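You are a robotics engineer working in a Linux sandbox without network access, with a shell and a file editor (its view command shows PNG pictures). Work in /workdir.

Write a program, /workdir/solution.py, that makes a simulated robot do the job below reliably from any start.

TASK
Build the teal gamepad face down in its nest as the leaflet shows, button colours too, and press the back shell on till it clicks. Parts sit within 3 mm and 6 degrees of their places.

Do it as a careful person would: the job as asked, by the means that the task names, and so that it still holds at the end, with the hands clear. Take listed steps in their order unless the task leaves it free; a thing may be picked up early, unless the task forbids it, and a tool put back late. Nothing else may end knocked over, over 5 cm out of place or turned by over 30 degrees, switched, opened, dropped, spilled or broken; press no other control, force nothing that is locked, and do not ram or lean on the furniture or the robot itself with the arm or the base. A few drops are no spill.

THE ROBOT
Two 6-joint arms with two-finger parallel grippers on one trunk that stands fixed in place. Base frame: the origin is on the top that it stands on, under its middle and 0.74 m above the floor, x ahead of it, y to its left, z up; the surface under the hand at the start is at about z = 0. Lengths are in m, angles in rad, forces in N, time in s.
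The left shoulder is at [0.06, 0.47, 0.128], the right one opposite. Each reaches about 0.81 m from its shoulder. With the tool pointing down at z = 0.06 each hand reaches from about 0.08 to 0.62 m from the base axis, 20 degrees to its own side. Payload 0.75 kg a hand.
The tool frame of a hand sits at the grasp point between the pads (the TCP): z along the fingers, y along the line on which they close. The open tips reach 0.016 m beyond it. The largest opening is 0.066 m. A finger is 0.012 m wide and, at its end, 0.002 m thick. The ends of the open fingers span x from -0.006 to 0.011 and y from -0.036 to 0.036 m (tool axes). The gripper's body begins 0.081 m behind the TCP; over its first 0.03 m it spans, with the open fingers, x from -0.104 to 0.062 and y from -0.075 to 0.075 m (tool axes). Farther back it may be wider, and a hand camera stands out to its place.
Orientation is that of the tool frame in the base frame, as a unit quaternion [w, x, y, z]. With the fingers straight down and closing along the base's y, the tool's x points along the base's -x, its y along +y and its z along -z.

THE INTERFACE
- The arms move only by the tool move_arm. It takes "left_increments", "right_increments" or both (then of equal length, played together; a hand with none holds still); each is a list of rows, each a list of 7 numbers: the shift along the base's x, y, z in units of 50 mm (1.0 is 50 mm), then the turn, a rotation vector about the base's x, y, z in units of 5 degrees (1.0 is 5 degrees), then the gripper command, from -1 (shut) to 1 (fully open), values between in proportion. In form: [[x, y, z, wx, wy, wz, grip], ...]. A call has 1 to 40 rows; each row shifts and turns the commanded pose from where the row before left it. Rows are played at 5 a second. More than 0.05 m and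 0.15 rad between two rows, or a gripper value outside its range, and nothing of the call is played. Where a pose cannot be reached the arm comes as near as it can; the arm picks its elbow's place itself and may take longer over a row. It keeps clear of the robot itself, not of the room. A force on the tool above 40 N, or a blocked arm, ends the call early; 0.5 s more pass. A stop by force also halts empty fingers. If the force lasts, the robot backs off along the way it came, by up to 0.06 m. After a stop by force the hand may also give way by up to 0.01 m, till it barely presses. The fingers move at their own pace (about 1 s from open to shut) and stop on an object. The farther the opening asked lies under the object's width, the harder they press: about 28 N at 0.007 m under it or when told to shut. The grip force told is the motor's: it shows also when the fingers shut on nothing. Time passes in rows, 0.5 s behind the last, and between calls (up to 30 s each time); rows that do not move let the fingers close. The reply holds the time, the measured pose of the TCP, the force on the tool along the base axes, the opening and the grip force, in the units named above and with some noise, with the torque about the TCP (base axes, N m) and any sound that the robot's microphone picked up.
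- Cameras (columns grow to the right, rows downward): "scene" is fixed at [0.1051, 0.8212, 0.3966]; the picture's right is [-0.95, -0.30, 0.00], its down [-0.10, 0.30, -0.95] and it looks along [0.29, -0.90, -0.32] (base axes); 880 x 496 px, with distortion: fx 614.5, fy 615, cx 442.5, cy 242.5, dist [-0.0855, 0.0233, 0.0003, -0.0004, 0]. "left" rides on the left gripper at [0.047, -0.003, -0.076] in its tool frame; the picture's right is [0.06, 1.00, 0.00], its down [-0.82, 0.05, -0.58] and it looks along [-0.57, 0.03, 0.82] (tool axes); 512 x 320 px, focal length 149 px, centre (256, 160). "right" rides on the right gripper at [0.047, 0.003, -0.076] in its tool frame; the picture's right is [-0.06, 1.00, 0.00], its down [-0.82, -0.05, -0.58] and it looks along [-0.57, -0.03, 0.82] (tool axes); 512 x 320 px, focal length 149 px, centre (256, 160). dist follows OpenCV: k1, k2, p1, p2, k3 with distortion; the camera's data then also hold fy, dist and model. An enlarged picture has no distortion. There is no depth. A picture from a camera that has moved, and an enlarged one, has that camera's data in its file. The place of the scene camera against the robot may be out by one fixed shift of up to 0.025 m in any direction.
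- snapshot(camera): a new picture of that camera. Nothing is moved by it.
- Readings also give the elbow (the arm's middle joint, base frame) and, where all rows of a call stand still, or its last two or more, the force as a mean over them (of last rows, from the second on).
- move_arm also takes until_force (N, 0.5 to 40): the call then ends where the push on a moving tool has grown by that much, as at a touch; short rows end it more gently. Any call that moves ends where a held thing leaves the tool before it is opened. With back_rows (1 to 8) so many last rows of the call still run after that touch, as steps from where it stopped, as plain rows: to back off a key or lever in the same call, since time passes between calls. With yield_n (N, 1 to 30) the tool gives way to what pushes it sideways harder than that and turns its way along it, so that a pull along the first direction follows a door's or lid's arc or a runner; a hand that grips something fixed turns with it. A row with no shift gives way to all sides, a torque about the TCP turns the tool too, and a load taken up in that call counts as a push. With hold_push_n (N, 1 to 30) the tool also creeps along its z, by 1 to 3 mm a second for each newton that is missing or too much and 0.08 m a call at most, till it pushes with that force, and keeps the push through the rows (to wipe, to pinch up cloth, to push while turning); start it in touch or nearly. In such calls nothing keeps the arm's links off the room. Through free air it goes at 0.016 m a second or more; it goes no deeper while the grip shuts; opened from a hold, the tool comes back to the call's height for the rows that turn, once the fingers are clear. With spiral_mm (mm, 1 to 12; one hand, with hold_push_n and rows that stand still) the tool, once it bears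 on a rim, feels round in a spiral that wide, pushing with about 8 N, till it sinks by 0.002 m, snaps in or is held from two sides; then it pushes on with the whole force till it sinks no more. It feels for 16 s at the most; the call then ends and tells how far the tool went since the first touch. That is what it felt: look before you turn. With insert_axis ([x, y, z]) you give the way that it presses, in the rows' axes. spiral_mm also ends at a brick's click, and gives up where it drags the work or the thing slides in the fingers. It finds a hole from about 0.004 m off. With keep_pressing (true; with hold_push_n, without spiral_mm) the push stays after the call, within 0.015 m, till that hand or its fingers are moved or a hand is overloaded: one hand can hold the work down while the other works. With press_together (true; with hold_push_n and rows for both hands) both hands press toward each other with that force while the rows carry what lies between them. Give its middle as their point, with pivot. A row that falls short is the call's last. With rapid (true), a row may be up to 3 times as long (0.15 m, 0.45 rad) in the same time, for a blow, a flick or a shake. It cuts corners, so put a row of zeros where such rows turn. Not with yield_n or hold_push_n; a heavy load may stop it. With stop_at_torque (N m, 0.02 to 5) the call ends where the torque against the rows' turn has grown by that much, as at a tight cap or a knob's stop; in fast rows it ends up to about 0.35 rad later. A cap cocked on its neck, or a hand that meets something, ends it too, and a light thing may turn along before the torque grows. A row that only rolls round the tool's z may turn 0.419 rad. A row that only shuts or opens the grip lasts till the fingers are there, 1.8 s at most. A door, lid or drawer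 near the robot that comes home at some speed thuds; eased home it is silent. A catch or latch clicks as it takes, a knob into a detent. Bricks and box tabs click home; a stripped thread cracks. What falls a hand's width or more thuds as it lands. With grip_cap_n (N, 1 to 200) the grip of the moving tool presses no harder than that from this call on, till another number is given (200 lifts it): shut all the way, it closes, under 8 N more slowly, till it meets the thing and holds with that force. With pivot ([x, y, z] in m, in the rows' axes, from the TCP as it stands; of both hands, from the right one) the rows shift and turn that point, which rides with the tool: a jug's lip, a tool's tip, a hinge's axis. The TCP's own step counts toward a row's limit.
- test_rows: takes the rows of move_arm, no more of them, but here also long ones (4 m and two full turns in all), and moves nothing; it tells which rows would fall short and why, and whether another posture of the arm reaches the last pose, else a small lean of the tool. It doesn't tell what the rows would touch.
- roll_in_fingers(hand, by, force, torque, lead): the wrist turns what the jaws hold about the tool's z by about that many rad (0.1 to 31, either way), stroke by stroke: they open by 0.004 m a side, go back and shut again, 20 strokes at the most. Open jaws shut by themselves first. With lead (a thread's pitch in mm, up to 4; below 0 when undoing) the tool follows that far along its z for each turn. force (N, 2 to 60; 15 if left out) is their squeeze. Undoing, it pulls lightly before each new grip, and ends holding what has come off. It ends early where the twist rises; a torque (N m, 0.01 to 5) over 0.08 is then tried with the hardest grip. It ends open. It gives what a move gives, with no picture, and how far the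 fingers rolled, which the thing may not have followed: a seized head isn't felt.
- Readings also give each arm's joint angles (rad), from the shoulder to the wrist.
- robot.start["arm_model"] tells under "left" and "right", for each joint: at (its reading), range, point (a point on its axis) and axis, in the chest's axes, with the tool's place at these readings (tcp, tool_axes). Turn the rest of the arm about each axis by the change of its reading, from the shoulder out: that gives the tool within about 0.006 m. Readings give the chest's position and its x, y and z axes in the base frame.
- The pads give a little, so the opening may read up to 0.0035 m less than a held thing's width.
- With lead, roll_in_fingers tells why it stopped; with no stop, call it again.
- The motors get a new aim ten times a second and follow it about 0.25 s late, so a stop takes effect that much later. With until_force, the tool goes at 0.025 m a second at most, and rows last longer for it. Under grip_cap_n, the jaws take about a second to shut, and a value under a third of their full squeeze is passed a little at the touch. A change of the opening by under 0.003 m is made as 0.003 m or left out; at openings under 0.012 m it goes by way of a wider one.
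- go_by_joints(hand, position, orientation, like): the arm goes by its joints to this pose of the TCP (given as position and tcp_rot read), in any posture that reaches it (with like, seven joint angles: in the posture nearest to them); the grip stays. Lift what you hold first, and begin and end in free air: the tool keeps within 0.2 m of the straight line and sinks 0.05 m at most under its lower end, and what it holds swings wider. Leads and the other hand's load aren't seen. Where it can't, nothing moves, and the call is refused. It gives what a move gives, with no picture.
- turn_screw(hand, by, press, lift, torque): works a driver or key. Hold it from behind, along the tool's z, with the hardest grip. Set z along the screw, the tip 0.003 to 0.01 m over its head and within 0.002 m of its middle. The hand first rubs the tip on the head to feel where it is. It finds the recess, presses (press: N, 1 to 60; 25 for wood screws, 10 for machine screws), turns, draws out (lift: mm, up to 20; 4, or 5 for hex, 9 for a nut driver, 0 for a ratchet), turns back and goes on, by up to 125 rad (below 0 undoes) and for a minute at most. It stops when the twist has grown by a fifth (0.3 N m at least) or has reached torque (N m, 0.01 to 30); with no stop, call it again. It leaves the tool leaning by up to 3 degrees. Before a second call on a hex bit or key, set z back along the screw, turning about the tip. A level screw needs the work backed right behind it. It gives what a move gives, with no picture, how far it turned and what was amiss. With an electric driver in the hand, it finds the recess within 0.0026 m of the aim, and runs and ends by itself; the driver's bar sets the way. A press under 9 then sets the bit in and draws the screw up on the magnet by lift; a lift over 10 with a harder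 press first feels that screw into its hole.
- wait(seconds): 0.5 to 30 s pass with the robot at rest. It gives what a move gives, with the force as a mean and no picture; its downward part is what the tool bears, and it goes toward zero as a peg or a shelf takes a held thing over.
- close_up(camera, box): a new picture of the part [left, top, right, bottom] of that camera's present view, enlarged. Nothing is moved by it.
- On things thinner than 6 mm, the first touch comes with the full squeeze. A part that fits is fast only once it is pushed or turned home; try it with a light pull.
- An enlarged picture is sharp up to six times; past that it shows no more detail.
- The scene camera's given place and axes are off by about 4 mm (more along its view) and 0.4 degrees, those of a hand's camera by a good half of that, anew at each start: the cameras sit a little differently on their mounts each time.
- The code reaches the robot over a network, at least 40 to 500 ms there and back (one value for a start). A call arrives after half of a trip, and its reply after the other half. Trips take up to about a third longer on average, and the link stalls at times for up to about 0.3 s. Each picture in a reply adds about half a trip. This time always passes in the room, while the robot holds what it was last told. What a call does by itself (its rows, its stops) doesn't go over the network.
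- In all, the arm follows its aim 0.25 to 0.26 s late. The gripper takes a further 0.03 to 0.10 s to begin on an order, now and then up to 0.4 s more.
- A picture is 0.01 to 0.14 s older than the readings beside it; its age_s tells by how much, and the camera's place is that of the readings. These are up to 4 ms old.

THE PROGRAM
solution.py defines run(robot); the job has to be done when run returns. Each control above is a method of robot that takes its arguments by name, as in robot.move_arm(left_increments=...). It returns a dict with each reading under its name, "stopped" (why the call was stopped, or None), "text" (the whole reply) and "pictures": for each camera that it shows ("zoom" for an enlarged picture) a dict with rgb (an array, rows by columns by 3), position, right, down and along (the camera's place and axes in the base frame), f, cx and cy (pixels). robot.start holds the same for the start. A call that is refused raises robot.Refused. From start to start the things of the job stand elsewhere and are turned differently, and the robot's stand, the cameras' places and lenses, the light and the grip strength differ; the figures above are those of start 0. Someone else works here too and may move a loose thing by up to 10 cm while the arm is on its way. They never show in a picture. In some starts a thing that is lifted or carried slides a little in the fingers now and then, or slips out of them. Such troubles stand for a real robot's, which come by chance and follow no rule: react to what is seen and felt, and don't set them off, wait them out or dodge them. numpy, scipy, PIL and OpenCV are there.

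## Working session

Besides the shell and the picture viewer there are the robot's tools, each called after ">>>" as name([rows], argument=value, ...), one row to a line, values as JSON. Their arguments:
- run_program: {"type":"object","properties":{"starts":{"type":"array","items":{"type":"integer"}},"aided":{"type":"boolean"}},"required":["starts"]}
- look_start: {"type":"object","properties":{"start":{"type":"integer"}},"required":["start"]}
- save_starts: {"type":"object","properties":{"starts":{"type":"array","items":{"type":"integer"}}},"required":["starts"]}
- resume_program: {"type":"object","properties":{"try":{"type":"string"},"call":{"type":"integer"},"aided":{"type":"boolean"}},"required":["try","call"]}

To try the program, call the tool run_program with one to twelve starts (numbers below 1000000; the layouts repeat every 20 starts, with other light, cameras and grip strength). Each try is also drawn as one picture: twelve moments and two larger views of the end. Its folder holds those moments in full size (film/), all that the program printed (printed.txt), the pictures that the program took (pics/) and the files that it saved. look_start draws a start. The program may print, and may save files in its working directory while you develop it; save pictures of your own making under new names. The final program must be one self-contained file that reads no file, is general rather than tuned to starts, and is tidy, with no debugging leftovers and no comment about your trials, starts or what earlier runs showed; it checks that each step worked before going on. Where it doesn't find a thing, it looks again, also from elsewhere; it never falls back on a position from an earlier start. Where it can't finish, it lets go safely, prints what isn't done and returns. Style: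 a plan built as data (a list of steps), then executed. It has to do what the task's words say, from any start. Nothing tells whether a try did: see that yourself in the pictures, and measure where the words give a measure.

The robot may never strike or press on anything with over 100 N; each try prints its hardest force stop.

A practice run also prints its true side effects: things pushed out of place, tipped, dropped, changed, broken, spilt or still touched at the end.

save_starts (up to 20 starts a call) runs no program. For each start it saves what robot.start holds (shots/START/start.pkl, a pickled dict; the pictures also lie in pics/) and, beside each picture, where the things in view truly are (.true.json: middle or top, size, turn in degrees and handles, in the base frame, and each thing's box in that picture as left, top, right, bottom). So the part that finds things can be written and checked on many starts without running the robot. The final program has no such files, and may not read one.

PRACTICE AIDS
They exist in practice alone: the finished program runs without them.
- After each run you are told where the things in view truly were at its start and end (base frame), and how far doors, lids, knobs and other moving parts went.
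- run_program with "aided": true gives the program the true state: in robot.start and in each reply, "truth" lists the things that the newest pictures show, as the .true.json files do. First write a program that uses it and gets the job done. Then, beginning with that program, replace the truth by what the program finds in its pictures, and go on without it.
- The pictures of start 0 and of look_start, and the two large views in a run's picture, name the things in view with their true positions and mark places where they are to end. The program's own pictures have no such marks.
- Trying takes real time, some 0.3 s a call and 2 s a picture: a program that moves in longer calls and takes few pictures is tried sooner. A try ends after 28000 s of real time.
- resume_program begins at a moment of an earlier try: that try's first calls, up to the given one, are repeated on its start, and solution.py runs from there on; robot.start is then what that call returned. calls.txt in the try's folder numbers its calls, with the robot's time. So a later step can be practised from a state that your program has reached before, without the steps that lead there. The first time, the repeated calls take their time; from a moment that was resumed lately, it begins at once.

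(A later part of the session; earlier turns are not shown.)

```bash
cd /workdir; cut -c1-200 runs/018_start33/dev.txt | grep -v see_shell | sed -n '76,165p'; tail -12 runs/018_start33/dev.txt | cut -c1-300
```

```text
[304 611s]   pick q1.00 n104 [ 0.2 -0.6  1.1  0.5 -0.6  0. ] 
[307 616s]   down pick left 0.5 [-0.5  1.1  0.5  0.2  0.3  0.1] 9.4/1.6/4 4.3/0.0/4 0.5/1.2/1
[309 618s]   grip 33.3
[315 636s]   measure_load q0.64 n95 [ 0.8  0.1  1.3 -0.2  0.4 -0.5] 
[315 636s]   measure_load q0.65 n94 [ 0.8  0.1  1.3 -0.2  0.3 -0.3] 
[321 644s]   down insert left 0.6 [ 0.3 -0.   0.6 -0.2  0.3 -0.1] 15.6/0.6/-0 10.3/0.6/2 8.1/0.6/3 6.7/0.2/3 3.4/0.7/3 0.6/0.3/5
[326 651s]   check q0.80 n120 [-0.  -0.1 -0.7 -0.8  0.7  0. ] across 0.3 along 0.6
[326 651s] ===== right pad
[328 654s] located [252.9 240.7  15.3] tilt 1.0 yaw -0.7 s0.88
[328 654s] plan left final c2.7 w35 o47.0 pick az -46 lean -5 put az 0 lean -5 q3 1.19
[331 662s]   pick q0.93 n124 [-0.8  0.  -0.3  0.4 -0.8 -0.1] 
[335 667s]   down pick left -0.1 [-0.   0.3 -0.1 -0.3 -0.2 -0.2] 8.8/0.9/4 3.9/0.6/4 1.5/0.4/4 -0.1/0.3/3
[337 670s]   grip 33.3
[342 677s]   measure_load q0.57 n110 [ 0.4  0.1  0.1 -1.1 -0.3  1.4] 
[342 677s]   measure_load q0.55 n110 [ 0.3  0.1  0.2 -1.7 -0.3  0.8] 
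[351 689s]   down insert left 0.6 [ 0.6 -0.1  0.6 -0.4 -0.1  0.1] 16.4/0.3/-1 12.6/0.4/2 11.2/1.1/-1 7.6/0.9/3 4.4/1.0/4 2.9/0.7/2 1.0/0.6/5 0.6/0.6/11
[356 694s]   check q0.85 n120 [ 1.4 -0.5 -0.4  0.2 -0.3  0.5] across 1.1 along 1.1
[356 694s] ===== left motor
[358 703s] located [121.9  27.7   0.6] tilt 0.5 yaw -11.3 s0.82
[358 703s] plan left final c4.3 w22 o34.0 pick az 49 lean 25 put az 60 lean 25 q3 2.00
[358 703s] >>> Trouble: no free way for the left hand.
[360 708s] ===== left motor
[362 711s] located [121.6  27.5   0.6] tilt 0.5 yaw -11.6 s0.82
[362 711s] plan left final c4.4 w22 o34.0 pick az 48 lean 25 put az 60 lean 25 q3 2.00
[362 711s] >>> Trouble: no free way for the left hand.
[364 716s] ===== left motor
[366 720s] located [122.   27.7   0.5] tilt 0.5 yaw -11.0 s0.83
[366 720s] plan left final c5.8 w22 o34.0 pick az 49 lean 25 put az 60 lean 25 q3 2.00
[366 720s] >>> Trouble: no free way for the left hand.
[368 725s] ===== left motor
[370 728s] located [121.9  27.5   0.5] tilt 0.2 yaw -11.0 s0.81
[370 728s] plan left RELAY [195.  90.   6.] c3.9 w22 o34.0 pick az 19 lean 25 put az -60 lean 25 q3 1.39
[370 728s] >>> Trouble: no free way for the left hand.
[372 734s] ===== left motor
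[374 737s] located [121.6  27.7   0.4] tilt 0.5 yaw -11.5 s0.82
[374 737s] plan left final c4.5 w22 o34.0 pick az 48 lean 25 put az 60 lean 25 q3 2.00
[374 737s] >>> Trouble: no free way for the left hand.
[376 742s] ===== left motor
[378 745s] located [122.   27.6   0.6] tilt 0.5 yaw -11.8 s0.81
[378 745s] plan left RELAY [210.  60.   6.] c3.4 w22 o34.0 pick az 3 lean 25 put az -30 lean 25 q3 1.29
[378 745s] >>> Trouble: no free way for the left hand.
[380 750s] ===== left motor
[382 754s] located [121.8  27.5   0.7] tilt 0.6 yaw -11.6 s0.83
[382 754s] plan left final c5.3 w22 o34.0 pick az 33 lean 24 put az 45 lean 25 q3 1.90
[382 754s] >>> Trouble: no free way for the left hand.
[384 759s] ===== left motor
[386 762s] located [121.7  27.7   0.4] tilt 0.5 yaw -11.5 s0.81
[386 762s] plan right RELAY [210.  60.   6.] c4.7 w22 o34.0 pick az 3 lean 30 put az -30 lean 30 q3 1.14
[390 777s]   pick q0.72 n165 [-1.3  1.9  0.9 -1.1 -1.  -0.3] 
[394 783s]   down pick left 0.3 [-0.7 -0.1  0.3 -0.1 -0.1  0.1] 15.7/0.7/1 6.1/0.5/4 2.0/0.9/3 0.3/0.7/3
[396 786s]   grip 20.5
[400 792s]   measure_load q0.72 n155 [ 0.  -0.1  0.2  0.2 -0.4 -0.1] 
[400 792s]   measure_load q0.70 n155 [ 0.2 -0.1  0.4 -0.3  0.7  0.7] 
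[408 802s]   down set_down left 2.0 [ 0.6  1.7  2.   0.5  0.7 -1. ] 13.7/0.8/3 7.3/0.3/2 5.5/0.2/2 3.7/0.5/2 2.3/0.9/6 2.0/1.2/9 2.0/1.4/11
[412 813s] located [210.3  60.8   7.7] tilt 0.9 yaw -44.8 s0.69
[412 813s] plan left final c1.2 w22 o34.0 pick az -135 lean -4 put az -90 lean -5 q3 1.86
[416 827s]   pick q0.83 n244 [ 0.7 -0.  -0.6 -1.1  0.6 -1.1] 
[421 834s]   down pick left -0.8 [-0.4  0.8 -0.8  0.1  0.1  0. ] 15.5/1.2/3 6.7/0.7/3 3.0/0.5/4 1.4/1.1/1 -0.8/0.8/3
[423 837s]   grip 20.5
[428 844s]   measure_load q0.80 n212 [ 0.5  0.2  0.  -0.3 -0.3  0.4] 
[428 844s]   measure_load q0.79 n212 [ 0.5  0.2  0.  -0.3 -0.3  0.4] 
[436 854s]   down insert left 0.3 [ 0.5 -0.9 -0.1 -0.4  0.1  0.3] 15.5/0.4/4 11.3/0.4/4 9.7/1.2/2 7.6/1.5/6 6.0/0.4/7 4.7/0.5/11 0.3/0.9/9
[441 860s]   check q0.75 n212 [ 0.2 -0.3  0.9 -1.6 -0.4  0.7] across 0.6 along -0.7
[441 860s] ===== right motor
[443 864s] located [297.7 -84.5   6.7] tilt 1.7 yaw 0.4 s0.78
[443 864s] plan right final c0.5 w22 o34.0 pick az 60 lean 2 put az 60 lean -0 q3 1.32
[447 876s]   pick q0.73 n240 [-2.4  0.5  0.8  1.8 -0.1  0.9] 
[451 882s]   down pick left 0.3 [-0.1  0.1  0.3  0.1 -0.  -0.1] 11.9/1.7/4 6.5/0.6/3 2.5/0.3/4 0.3/0.1/2
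[453 885s]   grip 20.5
[458 891s]   measure_load q0.75 n196 [-0.4 -0.   0.1 -0.   0.  -0.6] 
[458 891s]   measure_load q0.75 n196 [-0.4 -0.   0.1 -0.   0.  -0.6] 
[465 901s]   down insert left 0.6 [-0.1  0.5  0.6  0.4 -0.3  0.1] 16.1/1.2/3 12.0/0.2/-1 7.9/1.2/3 6.3/0.9/3 3.1/0.6/3 1.9/0.6/9 0.6/0.5/7
[470 908s]   check q0.83 n206 [ 0.   0.1  1.3  1.2 -0.9 -1. ] across 0.6 along -1.1
[470 908s] ===== main board
[472 911s] located [ 380.8 -133.5   32.1] tilt 0.3 yaw 0.3 s0.83
[472 911s] plan right final c1.0 w34.6 o46.6 pick az 90 lean -10 put az 90 lean -10 q3 1.04
[474 915s]   pick q0.89 n255 [ 0.   0.   0.3  0.2 -0.9  0.1] 
[479 922s]   down pick left -0.2 [-0.1  0.5 -0.2 -0.  -0.   0. ] 16.0/0.7/4 7.0/0.9/3 2.9/0.2/4 1.2/0.8/4 -0.2/0.5/4
[481 925s]   grip 33.8
[488 936s]   measure_load q0.74 n216 [-0.3 -0.5  0.5 -0.2 -0.  -0.9] 
[488 936s]   measure_load q0.74 n216 [-0.3 -0.5  0.5 -0.3 -0.  -0.9] 
[495 945s]   down insert left 0.6 [ 0.5  0.5  0.6  0.2 -0.1 -0.2] 17.7/1.4/3 16.4/2.4/1 9.6/0.5/2 7.4/0.6/3 3.4/0.4/3 0.7/0.2/7 0.6/0.7/7
[500 951s]   check q0.88 n246 [-0.4  0.2 -0.7 -0.4 -1.2  0. ] across 0.4 along 0.6
[500 951s] ===== battery
[502 955s] located [ 295.9 -163.6    6.4] tilt 0.7 yaw 0.4 s0.83
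[502 955s] plan right final c1.0 w30 o42.0 pick az 90 lean -10 put az 90 lean -10 q3 1.03
[505 959s]   pick q0.77 n171 [ 0.2 -0.5  0.6 -0.4  0.4  0. ] 
[510 966s]   down pick left 0.4 [ 0.7  0.6  0.4  0.1 -0.1 -0.1] 10.3/1.0/3 3.7/1.1/2 2.7/1.1/4 0.7/0.1/4 0.4/0.9/-0
[512 968s]   grip 29.0
[518 979s]   measure_load q0.70 n154 [-0.8 -0.2  0.2 -0.  -0.6 -0.2] 
[837 1470s]   see_shell q0.93 n97 [-0.2 -0.3  1.9 -0.2  0.2  0.1] 
[839 1472s]   measure_load q0.84 n155 [0.5 0.  0.1 0.9 0.3 0.3] 
[849 1485s]   down insert left 0.1 [ 0.   0.   0.1 -0.4  0.3  0. ] 17.7/1.5/-1 12.4/1.3/3 13.0/0.8/-1 9.9/0.5/3 6.9/0.5/4 4.5/0.5/3 2.3/0.6/6 1.0/0.5/6 0.1/0.3/10
[853 1493s]   see_shell q0.78 n9 [ 0.6  0.9 -0.8  0.   0.  -0.2] 
[854 1493s]   check q0.78 n215 [-1.2 -1.4  1.1 -0.   1.  -0.1] across 2.2 along -0.4
[854 1493s] ===== press
[856 1500s]   grip 0.0
[864 1511s]   down press_home left 3.5 [ 0.4  0.3  3.4 -0.2 -0.1  0. ] 17.2/0.9/-1 12.4/1.2/4 8.8/0.8/-1 9.7/0.9/-0 5.3/0.8/3 4.7/0.7/11 3.5/0.5/15
[869 1517s] HEARD snap
[871 1520s]   press True 52.4/10 52.0/16 51.7/19 51.5/22 50.3/25 50.1/26
[872 1522s] >>> The back shell has clicked home.
[873 1526s] >>> sim 1526 real 2049 cpu 191
```

```bash
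cd /workdir; sed -n '/===== back shell/,$p' runs/018_start33/dev.txt | cut -c1-200 | head -40; echo;  sed -n '/===== green/,/===== cross/p;/===== back shell/,$p' runs/018_start23/dev.txt | cut -c1-200 | head -80
```

```text
[543 1012s] ===== back shell
[546 1020s] located [385.6 245.7   7.2] tilt 1.0 yaw 0.5 s0.86
[546 1020s] plan left final c0.9 w58.3 o66.0 pick az -89 lean 1 put az -90 lean -0 q3 1.39
[549 1024s]   pick q0.91 n171 [0.1 0.9 1.3 0.1 0.  0.1] 
[554 1032s]   down pick left 0.5 [-0.4 -0.2  0.5  0.1  0.1  0.1] 16.6/1.2/4 6.7/0.3/3 2.7/0.1/4 1.3/0.3/2 0.5/0.5/3
[556 1034s]   grip 57.0
[560 1043s]   see_shell q0.96 n99 [-0.3 -0.2  1.4 -0.2  0.4  0. ] 
[562 1046s]   measure_load q0.81 n155 [ 0.6  0.2  0.5  0.1 -0.   0. ] 
[573 1059s]   down insert left 0.4 [ 0.7 -0.7  0.1 -0.1 -0.4 -0. ] 16.3/0.7/-2 14.7/1.9/-1 12.9/0.8/-0 10.7/0.7/4 7.3/0.9/2 4.3/0.5/4 2.4/0.4/7 1.6/0.5/9 1.0/0.6/8 0.4/0.8/10
[577 1066s]   see_shell q0.66 n56 [-0.1 -0.2 -2.5 -0.   0.1 -0.7] 
[578 1066s]   check q0.76 n217 [ 0.4 -1.1  3.4  0.4  0.   0.7] across 3.1 along -2.0
[580 1073s]   see_shell q0.38 n48 [ 0.7 -0.2 -2.  -0.1 -0.1  0.2] 
[581 1073s]   check q0.82 n217 [ 2.4 -1.   1.3  1.   1.4  0.7] across 3.2 along -1.3
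[583 1079s]   see_shell q0.61 n82 [-1.8 -0.7 -0.5 -0.3  0.2 -0.5] 
[584 1079s]   check q0.80 n216 [ 2.7 -0.9  0.6  0.5 -0.3  1.1] across 2.9 along 1.0
[586 1084s]   see_shell q0.91 n74 [ 2.3  0.7 -2.3  0.1  0.2  1.3] 
[587 1084s]   check q0.68 n219 [-1.2 -1.7  3.  -0.3  1.   0.1] across 3.5 along -1.7
[587 1084s] >>> Trouble: the back shell does not sit right.
[589 1087s]   see_shell q0.33 n205 [ 0.8 -0.7  0.   0.1  0.  -0.3] 
[592 1091s]   see_shell q0.38 n209 [-0.4 -3.7 -0.1 -0.1  0.   0.1] 
[593 1091s] ===== back shell
[595 1095s] located [301.5  48.   36.9] tilt 0.8 yaw 0.3 s0.78
[595 1095s] plan left final c1.3 w58.3 o66.0 pick az -90 lean 1 put az -89 lean -0 q3 1.39
[597 1099s]   pick q0.81 n166 [0.6 0.9 1.4 0.2 0.1 0.4] 
[604 1108s]   down pick left -0.5 [-0.1  0.4 -0.5  0.1 -0.  -0.1] 26.4/1.2/3 12.2/0.6/3 5.3/0.3/3 0.8/0.4/3 1.5/0.8/-1 1.2/0.3/0 -0.5/0.4/3
[606 1111s]   grip 57.0
[609 1116s]   see_shell q0.97 n103 [ 0.1 -0.7  1.4 -0.2  0.3 -0.1] 
[611 1118s]   measure_load q0.81 n157 [ 0.3  0.1  0.7  0.4 -0.1  0.1] 
[621 1132s]   down insert left 0.4 [0.3 0.2 0.2 0.1 0.  0.2] 16.7/1.3/0 14.5/0.6/0 11.6/1.4/3 11.2/1.5/-2 8.6/1.4/-3 5.9/1.0/3 2.7/0.5/3 1.6/0.6/7 0.4/0.5/9
[625 1138s]   see_shell q0.79 n95 [-1.   0.8 -2.3 -0.2  0.3 -0.5] 
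[626 1138s]   check q0.75 n218 [ 0.8 -1.2  3.2  0.5 -0.2  0.6] across 3.1 along -1.7
[628 1145s]   see_shell q0.28 n71 [ 2.7 -3.2  0.2  0.   0.  -0.7] 
[629 1145s]   check q0.79 n216 [ 2.8 -1.2  1.5  0.8  1.4  0.5] across 3.6 along -1.6
[631 1151s]   see_shell q0.54 n82 [-0.   0.1 -1.8  0.1  0.3  0.3] 
[632 1151s]   check q0.82 n217 [ 1.5 -1.3  2.1  0.1 -0.5  0.3] across 2.7 along -0.5
[634 1157s]   see_shell q0.90 n58 [ 1.4  0.  -1.2  0.1  0.1  0.4] 
[635 1157s]   check q0.66 n218 [-1.3 -1.9  2.  -0.2  1.1  0. ] across 3.2 along -0.9
[635 1157s] >>> Trouble: the back shell does not sit right.
[637 1159s]   see_shell q0.35 n208 [-0.1 -1.2 -0.2  0.  -0.  -0.5] 
[640 1163s]   see_shell q0.43 n208 [-0.7 -3.7  0.5 -0.1  0.1  0.5] 

[153 297s] ===== green button
[156 308s] located [ 485.2 -151.8    2.5] tilt 3.9 yaw -3.2 s0.73
[156 308s] plan right final c2.7 w14 o26.0 pick az 177 lean 6 put az -75 lean 5 q3 1.16
[160 323s]   pick q0.82 n71 [-1.2  0.3 -2.7  2.1  4.5 -0.4] 
[165 330s]   down pick left -0.2 [-0.9 -0.1 -0.2 -0.1  0.2  0. ] 20.8/1.8/-1 8.9/0.6/-0 3.9/0.8/3 1.3/1.4/1 -0.2/1.0/1
[167 332s]   grip 12.6
[172 348s]   see_shell q0.97 n179 [ 0.1  0.9  0.1 -0.5 -0.2 -0. ] 
[173 348s]   measure_load q0.75 n62 [ 0.6 -0.4  1.3  0.9  2.3  0.7] 
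[173 348s]   measure_load q0.88 n51 [ -3.1   0.4  -2.   -0.5 -23.7  -3.6] 
[173 348s] >>> Trouble: the green button has shifted in the fingers.
[174 350s]   grip 12.6
[177 359s]   measure_load q0.89 n45 [ 0.3  0.1 -0.8 -0.2 -0.2 -0.8] 
[184 368s]   down set_down left 2.7 [ 1.2  0.5  2.7 -0.  -0.4  0.4] 14.9/2.1/3 8.6/1.5/2 6.6/0.4/3 4.5/0.8/2 2.8/0.9/5 2.7/1.1/8
[188 374s]   see_shell q0.99 n345 [-0.8 -0.4  0.4  0.1  0.   0. ] 
[188 374s] ===== green button
[194 382s] not confirmed [256. -44.  14.]
[208 436s] located [ 243.6 -145.9    6. ] tilt 5.2 yaw -1.2 s0.99
[208 436s] plan right final c2.0 w14 o26.0 pick az 59 lean -0 put az -75 lean 5 q3 1.16
[211 441s]   pick q0.85 n78 [ 0.2 -0.1 -0.7 -1.4 -0.   0.4] 
[215 447s]   down pick left 0.7 [-0.2  1.2  0.7  0.2 -0.2  0. ] 9.1/1.0/4 4.0/1.3/2 2.1/0.6/4 0.7/1.2/3
[217 449s]   grip 12.6
[221 458s]   see_shell q0.99 n177 [ 1.1  0.2  0.2 -0.5 -0.1 -0. ] 
[222 458s]   measure_load q0.77 n61 [ 0.5 -0.1  0.8 -0.   2.8 -0. ] 
[222 458s]   measure_load q0.88 n49 [ -2.2  -0.1  -1.7   0.6 -17.4   0.7] 
[228 466s]   down insert left 0.5 [-0.6 -0.6  0.5 -0.5  0.4 -0.1] 14.3/1.5/-2 12.3/2.0/2 8.6/1.6/3 4.0/1.5/1 1.3/1.0/3 0.5/0.8/3
[232 473s]   see_shell q1.00 n273 [-0.6  0.3 -0.4 -0.3 -0.3  0. ] 
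[233 473s]   check q0.98 n46 [ 1.  -0.6 -1.8 -0.7 -0.4 -2.9] across 0.0 along 2.1
[233 473s] ===== cross
[470 840s] ===== back shell
[473 849s] located [433.5 148.2   8. ] tilt 0.5 yaw 0.4 s0.95
[473 849s] plan left final c1.6 w58.3 o66.0 pick az -90 lean -10 put az -90 lean -10 q3 0.88
[476 854s]   pick q0.96 n164 [0.2 1.  0.5 0.4 0.8 0. ] 
[482 863s]   down pick left 0.1 [ 0.8 -0.6  0.1 -0.2 -0.1  0.1] 17.3/1.1/4 6.4/1.0/3 3.3/1.4/3 0.9/1.5/-3 0.7/1.3/-0 0.1/1.0/4
[484 866s]   grip 57.2
[488 873s]   see_shell q0.99 n76 [ 0.1 -0.5  0.7 -0.2  0.3 -0.2] 
[490 876s]   measure_load q0.90 n156 [-0.2  0.3  0.4  0.2 -0.   0.1] 
[499 888s]   down insert left 2.4 [ 0.2  0.6  2.1 -0.2 -0.1  0.4] 22.1/1.5/-2 14.5/1.4/3 13.3/0.2/-2 11.4/1.0/0 5.8/1.5/5 4.0/1.2/3 3.7/0.7/2 2.4/0.6/9
[503 894s]   see_shell q0.94 n54 [ 0.1  0.3 -2.7 -0.5  0.4  0.3] 
[504 894s]   check q0.91 n220 [-1.  -0.7  4.4  0.4  1.6 -0.2] across 3.5 along -3.7
[506 899s]   see_shell q1.00 n9 [ 0.6 -0.3 -0.  -0.   0.   0.1] 
[507 899s]   check q0.96 n212 [-0.7  0.7  1.6  0.4  1.1 -0.2] across 0.8 along -2.1
[509 906s]   see_shell q0.81 n97 [-1.8  0.8 -0.6  0.2  0.1 -0. ] 
[510 906s]   check q0.89 n218 [ 1.7 -1.1  2.3 -0.  -0.3 -0.1] across 2.8 along -0.9
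[512 911s]   see_shell q0.93 n61 [ 1.8  0.  -2.   0.1  0.2 -0.1] 
[513 911s]   check q0.92 n221 [-1.1 -1.2  3.3 -0.1  2.  -0.2] across 3.4 along -2.7
[513 911s] >>> Trouble: the back shell does not sit right.
[515 914s]   see_shell q0.32 n193 [ 0.4 -2.7  2.3 -0.   0.1 -0.5] 
[518 918s]   see_shell q0.35 n209 [ 1.  -0.6  0.7  0.1 -0.  -1.4] 
[519 918s] ===== back shell
[521 921s] located [345.5 -45.3  36.4] tilt 1.0 yaw 0.3 s0.93
[521 921s] plan right final c1.7 w58.3 o66.0 pick az 90 lean -11 put az 90 lean -10 q3 1.41
[524 931s]   pick q0.96 n160 [ 0.6 -1.   0.9 -1.   0.7 -0. ] 
[529 938s]   down pick left 0.5 [-0.1 -0.2  0.5  0.  -0.1  0.2] 18.9/1.6/-1 9.4/1.0/4 5.0/0.5/4 1.3/0.5/3 0.5/0.2/4
[531 941s]   grip 57.2
[534 946s]   see_shell q0.99 n75 [ 0.1 -0.9  0.5  0.2  0.4 -0.1] 
[536 949s]   measure_load q0.75 n159 [-0.5 -0.1  0.9 -0.2  0.1 -0.1] 
[536 949s]   measure_load q0.77 n159 [-0.5 -0.2  0.9 -0.3  0.1 -0.1] 
[548 963s]   down insert left 0.6 [ 0.3 -0.1  0.5  0.8 -0.2 -0.3] 24.1/1.9/3 16.2/0.7/3 13.7/0.5/4 11.9/0.4/3 8.8/1.1/3 6.7/1.4/3 4.4/1.4/3 2.5/0.8/7 1.3/0.7/9 1.1/0.5/9 0.6/0.1/9
[552 969s]   see_shell q0.74 n70 [-0.2  0.1 -0.8  0.8  0.3  0.3] 
[553 969s]   check q0.93 n219 [ 0.1  0.4  2.9 -1.   0.7 -0.7] across 2.4 along -2.3
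[555 977s]   see_shell q0.56 n48 [-0.8  0.8 -0.9  0.1 -0.  -0. ] 
[556 977s]   check q0.91 n216 [ 2.2 -0.8  1.8 -0.7  0.7 -0.7] across 2.9 along -1.2
[558 983s]   see_shell q0.75 n65 [ 0.3 -0.9 -0.9  0.2  0.1 -0.3] 
[559 983s]   check q0.86 n217 [ 1.3  0.7  2.4 -0.2  0.1 -0.5] across 2.7 along -1.3
[561 988s]   see_shell q0.94 n72 [ 1.1 -0.5 -2.5  0.4  0.4 -0.3] 
[562 988s]   check q0.85 n220 [-0.6  0.8  3.4 -0.2  1.6 -0.2] across 3.0 along -2.8
[562 988s] >>> Trouble: the back shell does not sit right.
[564 991s]   see_shell q0.38 n207 [ 0.1  0.5  0.2 -0.2 -0.   0.6] 
[567 994s]   see_shell q0.19 n131 [ 2.7  4.3  1.5  0.5  0.9 -0.8] 
[568 994s] ===== back shell
[574 1004s] not confirmed [324. -46.  45.]
[574 1004s] >>> Trouble: the back shell is not to be found.
[574 1004s] ===== back shell
[574 1004s] >>> Trouble: the back shell is not to be found.
[574 1004s] ===== back shell
[574 1004s] >>> Trouble: the back shell is not to be found.
[574 1004s] ===== back shell
[574 1004s] >>> Trouble: the back shell is not to be found.
[574 1004s] ===== back shell
[574 1004s] >>> Trouble: the back shell is not to be found.
```

```bash
cd /workdir; ls; ls runs | tail -5; wc -l src/*; cat dev/build.sh; cat src/p1_geometry.py
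```

```text
dev
mont.py
pics
runs
shots
solution.py
src
start0
v
016_start8
017_start8
018_start20
018_start23
018_start33
  190 src/p1_geometry.py
  213 src/p2_models.py
  302 src/p3_vision.py
  247 src/p4_arms.py
  383 src/p5_planning.py
  158 src/p6_bench.py
  434 src/p7_job.py
 1927 total
#!/bin/bash
# build.sh [experiment.py]  -> dev solution ; build.sh final -> clean solution
cd /workdir
if [ "$1" = final ]; then cat src/p*.py > solution.py; else cat src/p*.py dev/wrap.py $1 > solution.py; fi
python3 -m py_compile solution.py && rm -rf __pycache__
"""Build the teal gamepad in its nest, as its leaflet shows.

Lengths are in mm. A pose is a 4x4 matrix in the base frame. Every part has a small
model (convex pieces and edges) that is fitted to enlarged hand camera pictures. The
arms are calibrated on the front shell, grasps are planned against a height map of the
bench, and each part is measured in the fingers before it is set in and checked after.
"""
from copy import copy
from dataclasses import dataclass, replace
from functools import lru_cache
from itertools import chain, permutations, product

import cv2
import numpy as np
from scipy.interpolate import CubicSpline
from scipy.optimize import least_squares
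from scipy.spatial import ConvexHull
from scipy.spatial.transform import Rotation

X, Y, Z = np.eye(3)


class Trouble(Exception):
    """A step did not work out; the message says how."""


# ----------------------------------------------------------------------------- geometry

def pose_of(shift=(0, 0, 0), turn=(0, 0, 0)):
    """The pose with this shift and rotation vector (rad); both may be stacks."""
    shift, turn = np.broadcast_arrays(np.asarray(shift, float), np.asarray(turn, float))
    pose = np.zeros(shift.shape[:-1] + (4, 4))
    turns = Rotation.from_rotvec(turn.reshape(-1, 3).copy()).as_matrix()
    pose[..., :3, :3] = turns.reshape(shift.shape[:-1] + (3, 3))
    pose[..., :3, 3] = shift
    pose[..., 3, 3] = 1
    return pose


def turned(axis, degrees):
    return pose_of(turn=np.radians(np.asarray(degrees, float))[..., None] * axis)


def pose_from_axes(axes, place):
    """The pose whose x, y and z axes are the given (rounded) rows."""
    u, _, v = np.linalg.svd(np.array(axes, float).T)
    pose = pose_of(place)
    pose[:3, :3] = u @ v
    return pose


inv = np.linalg.inv


def apply(pose, points):
    return np.asarray(points, float) @ pose[:3, :3].T + pose[:3, 3]


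def unit(v):
    return v / np.maximum(np.linalg.norm(v, axis=-1, keepdims=True), 1e-9)


def norm(v):
    return float(np.linalg.norm(v))


def moved(pose, step):
    """The pose shifted by step[:3] and turned about its own origin by step[3:], in base axes."""
    new = pose_of(pose[:3, 3] + step[:3], step[3:])
    new[:3, :3] = new[:3, :3] @ pose[:3, :3]
    return new


def raised(pose, height):
    return pose_of(height * Z) @ pose


def gap(pose, start):
    """The step that moves start to pose."""
    turn = Rotation.from_matrix(pose[:3, :3] @ start[:3, :3].T).as_rotvec()
    return np.r_[pose[:3, 3] - start[:3, 3], turn]


def spun_like(pose, other):
    """The pose, turned about its own z so that its x points as the other's does."""
    return pose @ turned(Z, heading_of(other[:3, 0] @ pose[:3, :3]))


def tilt_of(pose):
    return np.degrees(np.arccos(np.clip(pose[..., 2, 2], -1, 1)))


def heading_of(direction):
    return np.degrees(np.arctan2(direction[1], direction[0]))


def angle_about(axis, a, b):
    """The signed angle from a to b, seen along the axis."""
    along = (a @ axis) * (b @ axis)
    return np.arctan2(np.cross(a, b) @ axis, (a * b).sum(-1) - along)


def grid(xs, ys, z=0.0):
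    return np.array([(x, y, z) for x in xs for y in ys], float)


def circle(radius, centre=(0, 0), corners=40):
    angle = np.arange(corners) * 2 * np.pi / corners
    return np.c_[np.cos(angle), np.sin(angle)] * radius + centre


def rectangle(half_x, half_y, centre=(0, 0)):
    return np.array([(1, 1), (-1, 1), (-1, -1), (1, -1)]) * [half_x, half_y] + np.array(centre, float)


def plus_sign(reach, half, centre=(0, 0)):
    arm = np.array([(reach, -half), (reach, half), (half, half)], float)
    quarter = np.array([(0, 1), (-1, 0)])
    return np.vstack([arm @ np.linalg.matrix_power(quarter, k) for k in range(4)]) + centre


def rings_of(outline, levels):
    """Copies of a counter-clockwise outline, one for each (inset, height)."""
    along = unit(np.roll(outline, -1, 0) - outline)
    out = np.c_[along[:, 1], -along[:, 0]]
    before = np.roll(out, 1, 0)
    mitre = (out + before) / (1 + (out * before).sum(1, keepdims=True))
    return np.array([np.c_[outline - inset * mitre, np.full(len(outline), z)] for inset, z in levels])


class Solid:
    """A convex piece; `coloured` tells whether it shows its part's colour."""

    def __init__(self, points, coloured=True):
        points = np.reshape(points, (-1, 3)).astype(float)
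        hull = ConvexHull(points)
        self.points = points[hull.vertices]
        self.planes = np.unique(hull.equations.round(4), axis=0)
        self.coloured = coloured

    def span(self, origin, rays):
        """Where origin + t * ray enters and leaves the piece; it enters later if it misses."""
        slope = rays @ self.planes[:, :3].T
        slope = np.where(abs(slope) < 1e-9, 1e-9, slope)
        t = -(origin @ self.planes[:, :3].T + self.planes[:, 3]) / slope
        return np.where(slope < 0, t, -np.inf).max(-1), np.where(slope > 0, t, np.inf).min(-1)


def prism(outline, low, high, coloured=True):
    return Solid(rings_of(outline, [(0, low), (0, high)]), coloured)


def colour_key(rgb):
    """Weights of red, green and blue that answer to this colour and not to grey."""
    chroma = np.array(rgb, float) - np.mean(rgb)
    return unit(chroma)


LIGHT = np.ones(3) / 3
EDGE = np.dtype([("at", float, 3), ("along", float, 3), ("upper", float, 3), ("lower", float, 3),
                 ("key", float, 3), ("signed", bool), ("ridge", bool)])


def edges_of(outline, levels, key, ridges=(), signed=True, outlines=True, spacing=1.2):
    """Sample points on the edges of a body lofted through the levels.

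    An edge counts where it is part of the body's outline, and the rings named in `ridges`
    also wherever the face above them shows. Across a signed edge the key falls outward.
    """
    rings = rings_of(outline, levels)
    forward = np.roll(rings, -1, 1) - rings
    upward = rings[1:] - rings[:-1]
    sides = unit(np.cross(forward[:-1], upward))
    faces = np.concatenate([[-Z + 0 * rings[0]], sides, [Z + 0 * rings[0]]])
    lines = [(rings[k], forward[k], faces[k + 1], faces[k], k in ridges)
             for k in range(len(rings)) if outlines or k in ridges]
    if outlines:
        lines += [(rings[k], upward[k], np.roll(sides[k], 1, 0), sides[k], False) for k in range(len(sides))]
    samples = []
    for starts, runs, uppers, lowers, ridge in lines:
        for start, run, upper, lower in zip(starts, runs, uppers, lowers):
            count = max(1, round(norm(run) / spacing))
            samples += [(start + run * (k + 0.5) / count, unit(run), upper, lower, key, signed, ridge)
                        for k in range(count)]
    return np.array(samples, EDGE)


def marking(outline, height, key, spacing=1.2):
    """The border of a flat patch that faces up."""
    return edges_of(outline, [(0, height)], key, ridges=[0], outlines=False, spacing=spacing)
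```

```bash
cd /workdir; cat src/p2_models.py
```

```text
# ------------------------------------------------------------------------------- models

@dataclass(eq=False)
class Model:
    """The shape and looks of a thing, with its origin in the middle of its underside."""
    solids: list
    edges: np.ndarray
    colour: object = None       # (hue, hue tolerance, least saturation), "dark" or "light"
    bold_print: object = None   # points on the print that tells the ends of a symmetric thing apart

    def __post_init__(self):
        self.points = np.vstack([solid.points for solid in self.solids])
        self.middle = (self.points.min(0) + self.points.max(0)) / 2
        self.radius = np.linalg.norm(self.points - self.middle, axis=1).max()
        self.surface = np.vstack([self.points, self.edges["at"][::4]])
        tinted = np.vstack([solid.points for solid in self.solids if solid.coloured])
        self.spot = (tinted.min(0) + tinted.max(0)) / 2     # the middle of the coloured pieces
        self.area = ConvexHull(tinted[:, :2]).volume

    def corners(self, pose, spare):
        """Points around the thing, for framing a picture."""
        low, high = self.points.min(0) - spare * (X + Y), self.points.max(0) + spare * (X + Y)
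        return apply(pose, np.vstack([grid((low[0], high[0]), (low[1], high[1]), z) for z in (low[2], high[2])]))


BOARD_TOP, PEDESTAL_TOP, STAND_TOP = 6.0, 14.0, 32.0
FLOOR, RIM, PCB_SEAT, TAB_TOP = 27.0, 35.0, 36.0, 44.0
PCB_THICK, FRAME_TOP, STICK_LENGTH, STEM_LENGTH = 1.6, 5.6, 25.0, 9.0
LABEL = np.array([-7.5, 0.0, 18.0])         # the middle of the label on the back shell
CLUSTER, CROSS_HOLE = np.array([0.0, 48.0]), np.array([0.0, -48.0])
BUTTON_HOLES = {"far": (13, 48), "left": (0, 61), "near": (-13, 48), "right": (0, 35)}
CUPS = [(-51, 65), (-51, -65)]
HALF_OUTLINE = np.array([
    (24.11, 0), (24.16, 11.57), (24.65, 24.49), (26.72, 34.36), (28.64, 45.34), (26.87, 56.14),
    (22.04, 64.51), (13.03, 71.19), (-0.87, 76.2), (-14.76, 78.94), (-32.63, 81.66), (-50.55, 82.71),
    (-61.41, 81.74), (-68.88, 78.06), (-74.04, 68.67), (-70.37, 59.32), (-62.05, 52.3), (-51.92, 46.98),
    (-42.18, 41.08), (-35.6, 33.44), (-34.3, 22.49), (-33.99, 10.58), (-34.17, 0)])
BUTTON_COLOURS = {"red": ((200, 25, 25), (0, 14, 0.55)), "yellow": ((230, 180, 10), (47, 12, 0.6)),
                  "green": ((25, 160, 65), (138, 20, 0.5)), "blue": ((20, 80, 200), (219, 16, 0.55))}
TEAL = (177, 14, 0.45)


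def gamepad_outline(corners):
    loop = np.vstack([HALF_OUTLINE, HALF_OUTLINE[-2:0:-1] * [1, -1], HALF_OUTLINE[:1]])
    length = np.r_[0, np.cumsum(np.linalg.norm(np.diff(loop, axis=0), axis=1))]
    return CubicSpline(length, loop, bc_type="periodic")(np.arange(corners) * length[-1] / corners)


def gamepad_pieces(levels):
    """A body with the gamepad's outline, as a waist and two handles of three pieces each."""
    outline = gamepad_outline(160)
    rings = rings_of(outline, [(inset + 0.4, z) for inset, z in levels])
    x, y = outline.T
    regions = [abs(y) < 25]
    for out in (y, -y):
        regions += [(out > 21) & (out < 38), (out > 34) & (x > -43), (out > 34) & (x < -38)]
    return [Solid(rings[:, region]) for region in regions]


def front_shell_model():
    """The front shell; its frame is also the work board's, with z = 0 on the bench."""
    holes = [circle(5.6, centre, 24) for centre in BUTTON_HOLES.values()]
    holes += [circle(10.2, (-17, y), 32) for y in (20, -20)] + [plus_sign(13.27, 4.77, CROSS_HOLE)]
    edges = [marking(hole[::-1], FLOOR, LIGHT, 2) for hole in holes]
    edges.append(marking(gamepad_outline(220), RIM, LIGHT, 3))
    return Model(gamepad_pieces([(0, FLOOR - 3), (0, FLOOR)]), np.concatenate(edges), "light")


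def shell_fittings():
    """What stands on the front shell's floor, and the nest around it."""
    def wall(outline, thickness, top):
        rings = rings_of(outline, [(0, FLOOR), (thickness, FLOOR), (0, top), (thickness, top)])
        return [Solid(rings[:, [k - 1, k]]) for k in range(len(outline))]

    solids = wall(gamepad_outline(56), 2.2, RIM) + [prism(circle(2, CLUSTER, 8), FLOOR, 35.5),
                                                   prism(circle(3, (-25.5, 0), 8), FLOOR, PCB_SEAT)]
    for side in (1, -1):
        solids += wall(circle(13.5, (-51, 65 * side), 12), 1.8, 33)
        solids += [prism(circle(3.5, (13, 24 * side), 8), FLOOR, PCB_SEAT),
                   prism(circle(2, (13, 24 * side), 8), PCB_SEAT, 43)]
        for half, (x, y), low, high in [((1, 4), (25, 43), FLOOR, TAB_TOP), ((4, 1.5), (-21, 76), FLOOR, TAB_TOP),
                                        ((3.5, 2.5), (-44.5, 46), FLOOR, TAB_TOP), ((3, 6), (32, 45), 0, 33),
                                        ((8, 3.5), (-24, 84), 0, 33), ((3, 5.5), (-78, 68), 0, 33)]:
            solids.append(prism(rectangle(*half, (x, y * side)), low, high))
    return solids


def board_fittings():
    """The work board with its handles, the pads' pedestals and the main board's stands."""
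    solids = [prism(rectangle(130, 310), 0, BOARD_TOP)]
    solids += [prism(rectangle(54, 5, (0, y)), BOARD_TOP, 44) for y in (300, -300)]
    solids += [prism(circle(12, (-45, y), 12), BOARD_TOP, PEDESTAL_TOP) for y in (190, 250)]
    solids += [prism(rectangle(23, 4, (80, y)), BOARD_TOP, STAND_TOP) for y in (-140, -230)]
    return solids


def button_model(name):
    rgb, colour = BUTTON_COLOURS[name]
    levels = [(2.7, 0), (1.7, 1), (1.7, 9), (0, 9), (0, 13)]
    solids = [Solid(rings_of(circle(7, corners=24), part)) for part in (levels[:3], levels[3:])]
    return Model(solids, edges_of(circle(7), levels, colour_key(rgb), ridges=[4], spacing=0.8), colour)


def cross_model(lifted):
    """A disc on four arms; the arms stand out from their shadow only once it is lifted."""
    solids = [prism(circle(15, corners=24), 9, 13), prism(rectangle(13, 4.5), 0, 9),
              prism(rectangle(4.5, 13), 0, 9), prism(circle(2, corners=12), 13, 17)]
    nub = edges_of(circle(2, corners=20), [(0, 13), (0, 16)], LIGHT, signed=False, spacing=0.6)
    edges = [edges_of(circle(15, corners=72), [(0, 9), (0, 13)], LIGHT, ridges=[1], signed=False), nub[nub["at"][:, 2] < 16]]
    if lifted:
        edges.append(edges_of(plus_sign(13, 4.5), [(0, 0), (0, 9)], -LIGHT, spacing=0.5))
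    return Model(solids, np.concatenate(edges), "dark")


def pad_model():
    key = colour_key((140, 190, 215)) + LIGHT / 2
    edges = [edges_of(circle(17.5, corners=72), [(0, 0), (0, 3)], key, ridges=[1]),
             marking(circle(2.5, corners=20)[::-1], 3.1, key)]
    return Model([prism(circle(17.5, corners=24), 0, 3)], np.concatenate(edges), (196, 12, 0.17))


def motor_model():
    """A steel can under a brass weight that lies toward x."""
    key = colour_key((190, 140, 30))
    angle = np.radians(np.linspace(-103.5, 103.5, 21))
    weight = 8.6 * np.c_[np.cos(angle), np.sin(angle)]
    can = [(1, 0), (0, 1), (0, 15), (1, 16)]
    edges = [edges_of(circle(11, corners=48), can, LIGHT, ridges=[0, 2, 3], signed=False),
             edges_of(weight, [(0, 16.5), (0, 20.7)], key, ridges=[1], spacing=0.9),
             marking(circle(1.1, corners=10)[::-1], 21, key)]
    solids = [Solid(rings_of(circle(11, corners=24), can), False), prism(weight, 16.5, 20.7)]
    return Model(solids, np.concatenate(edges), (41, 14, 0.5))


def main_board_model():
    """The main board, with z = 0 on its underside; the thumbsticks hang below."""
    key = colour_key((105, 30, 135))
    plate, frame = rectangle(24, 60), rectangle(17.3, 27.3, (-4, 0))
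    edges = [edges_of(plate, [(0, 0), (0, PCB_THICK)], key, spacing=2.5),
             edges_of(frame, [(0, PCB_THICK), (0, FRAME_TOP)], -key, spacing=2.5)]
    solids = [prism(plate, 0, PCB_THICK)]
    walls = rings_of(frame, [(0, PCB_THICK), (2, PCB_THICK), (0, FRAME_TOP), (0.7, FRAME_TOP)])
    solids += [Solid(walls[:, [k - 1, k]], False) for k in range(4)]
    for side in (1, -1):
        edges += [marking(circle(2.3, (19, 24 * side), 10)[::-1], PCB_THICK, key),
                  marking(rectangle(5, 5, (-4, 41 * side))[::-1], PCB_THICK + 1, key, 2.5)]
        solids += [prism(rectangle(2.5, 3.5, (-19.5, 54 * side)), PCB_THICK, 5, False),
                   prism(rectangle(5, 5, (-4, 41 * side)), PCB_THICK, PCB_THICK + 1, False),
                   prism(rectangle(8, 8, (-11, 20 * side)), -7, 0, False),
                   prism(circle(8.5, (-11, 20 * side), 12), -STICK_LENGTH, -21, False),
                   prism(circle(4, (-11, 20 * side), 8), -21, -7, False)]
    solids.append(prism(rectangle(3.5, 5, (21, 0)), PCB_THICK, 4.8, False))
    return Model(solids, np.concatenate(edges), (282, 22, 0.4))


def battery_model():
    """Only its top looks light; the sides mirror the bench. The maker's name lies toward x."""
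    outline = rectangle(14.75, 24.75)
    edges = edges_of(outline, [(0, 0.6), (0, 8.5)], LIGHT, ridges=[1], signed=False)
    name = grid(np.linspace(4, 10, 13), np.linspace(-16, 16, 65), 9).reshape(13, 65, 3)
    return Model([prism(rectangle(15, 25), 0, 8.2, False), prism(outline, 8.2, 9)], edges, "light", name)


def back_shell_model():
    key = colour_key((10, 150, 145))
    profile = [(0.3, 0), (0.3, 7), (1.7, 11.4), (3.4, 14.5), (6.6, 17.1), (10.5, 18)]
    edges = [edges_of(gamepad_outline(160), profile, key, spacing=4),
             marking(rectangle(9.25, 20.3, LABEL[:2])[::-1], LABEL[2], key, 2)]
    return Model(gamepad_pieces(profile), np.concatenate(edges), TEAL)


LEAFLET_LEAN = turned(Y, -62)
DIAMOND = np.array([230.0, 51.0, 0.0])      # the middle of the four buttons in the second panel
DIAMOND_SPOTS = {"far": (8, -2), "left": (1.1, 9.9), "near": (-7.5, 1.5), "right": (-1.5, -9.5)}


def leaflet_model():
    """The sheet, with x up along it from the middle of its foot, known by its view from above."""
    drawing = pose_of((64, -101, 0)) @ np.diag([0.667, 0.667, 1, 1])
    edges = [marking(0.667 * gamepad_outline(120) + drawing[:2, 3], 0, -LIGHT, 3),
             marking(rectangle(150, 210, (150, 0)), 0, LIGHT, 12)]
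    return Model([Solid(apply(drawing, solid.points)) for solid in gamepad_pieces([(0, -1), (0, 0)])],
                 np.concatenate(edges), (172, 16, 0.45))


def leaflet_stand():
    return [Solid(np.vstack([grid((0, 300), (-210, 210), -0.5), grid((91,), (-210, 210), -170)]))]


def finger_points(opening, side, backs):
    """Corners of one finger at these distances from its tip, in the hand's frame.

    That frame has the tool's axes, and its origin midway between the very tips.
    """
    return np.array([[(x, side * (opening / 2 + y), -back) for x, y in
                      [(4.6 + 0.215 * back, 0.085 * back), (4.6 + 0.215 * back, 1.8 + 0.41 * back),
                       (-4.6 - 0.335 * back, 1.8 + 0.5 * back), (-4.6 - 0.335 * back, 0.085 * back)]]
                     for back in backs])


@lru_cache(None)
def fingers_model(opening):
    """Both fingers, with the edges near their tips that stand out against the bench."""
    samples, solids = [], []
    for side in (1, -1):
        tip, low, high, root = finger_points(opening, side, (0, 22, 35, 88))
        solids += [Solid([tip, root]), prism(rectangle(22, 24, (-7, side * (opening / 2 + 38))), -80, -46)]
        for start, end in [(tip[3], tip[0]), (tip[1], low[1]), (high[3], tip[3])]:
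            samples += [(start + (end - start) * k, -side * unit(end - start), X - Z, -X + Z, -LIGHT, True, False)
                        for k in np.linspace(0.12, 0.88, 16)]
    return Model(solids, np.array(samples, EDGE))
```

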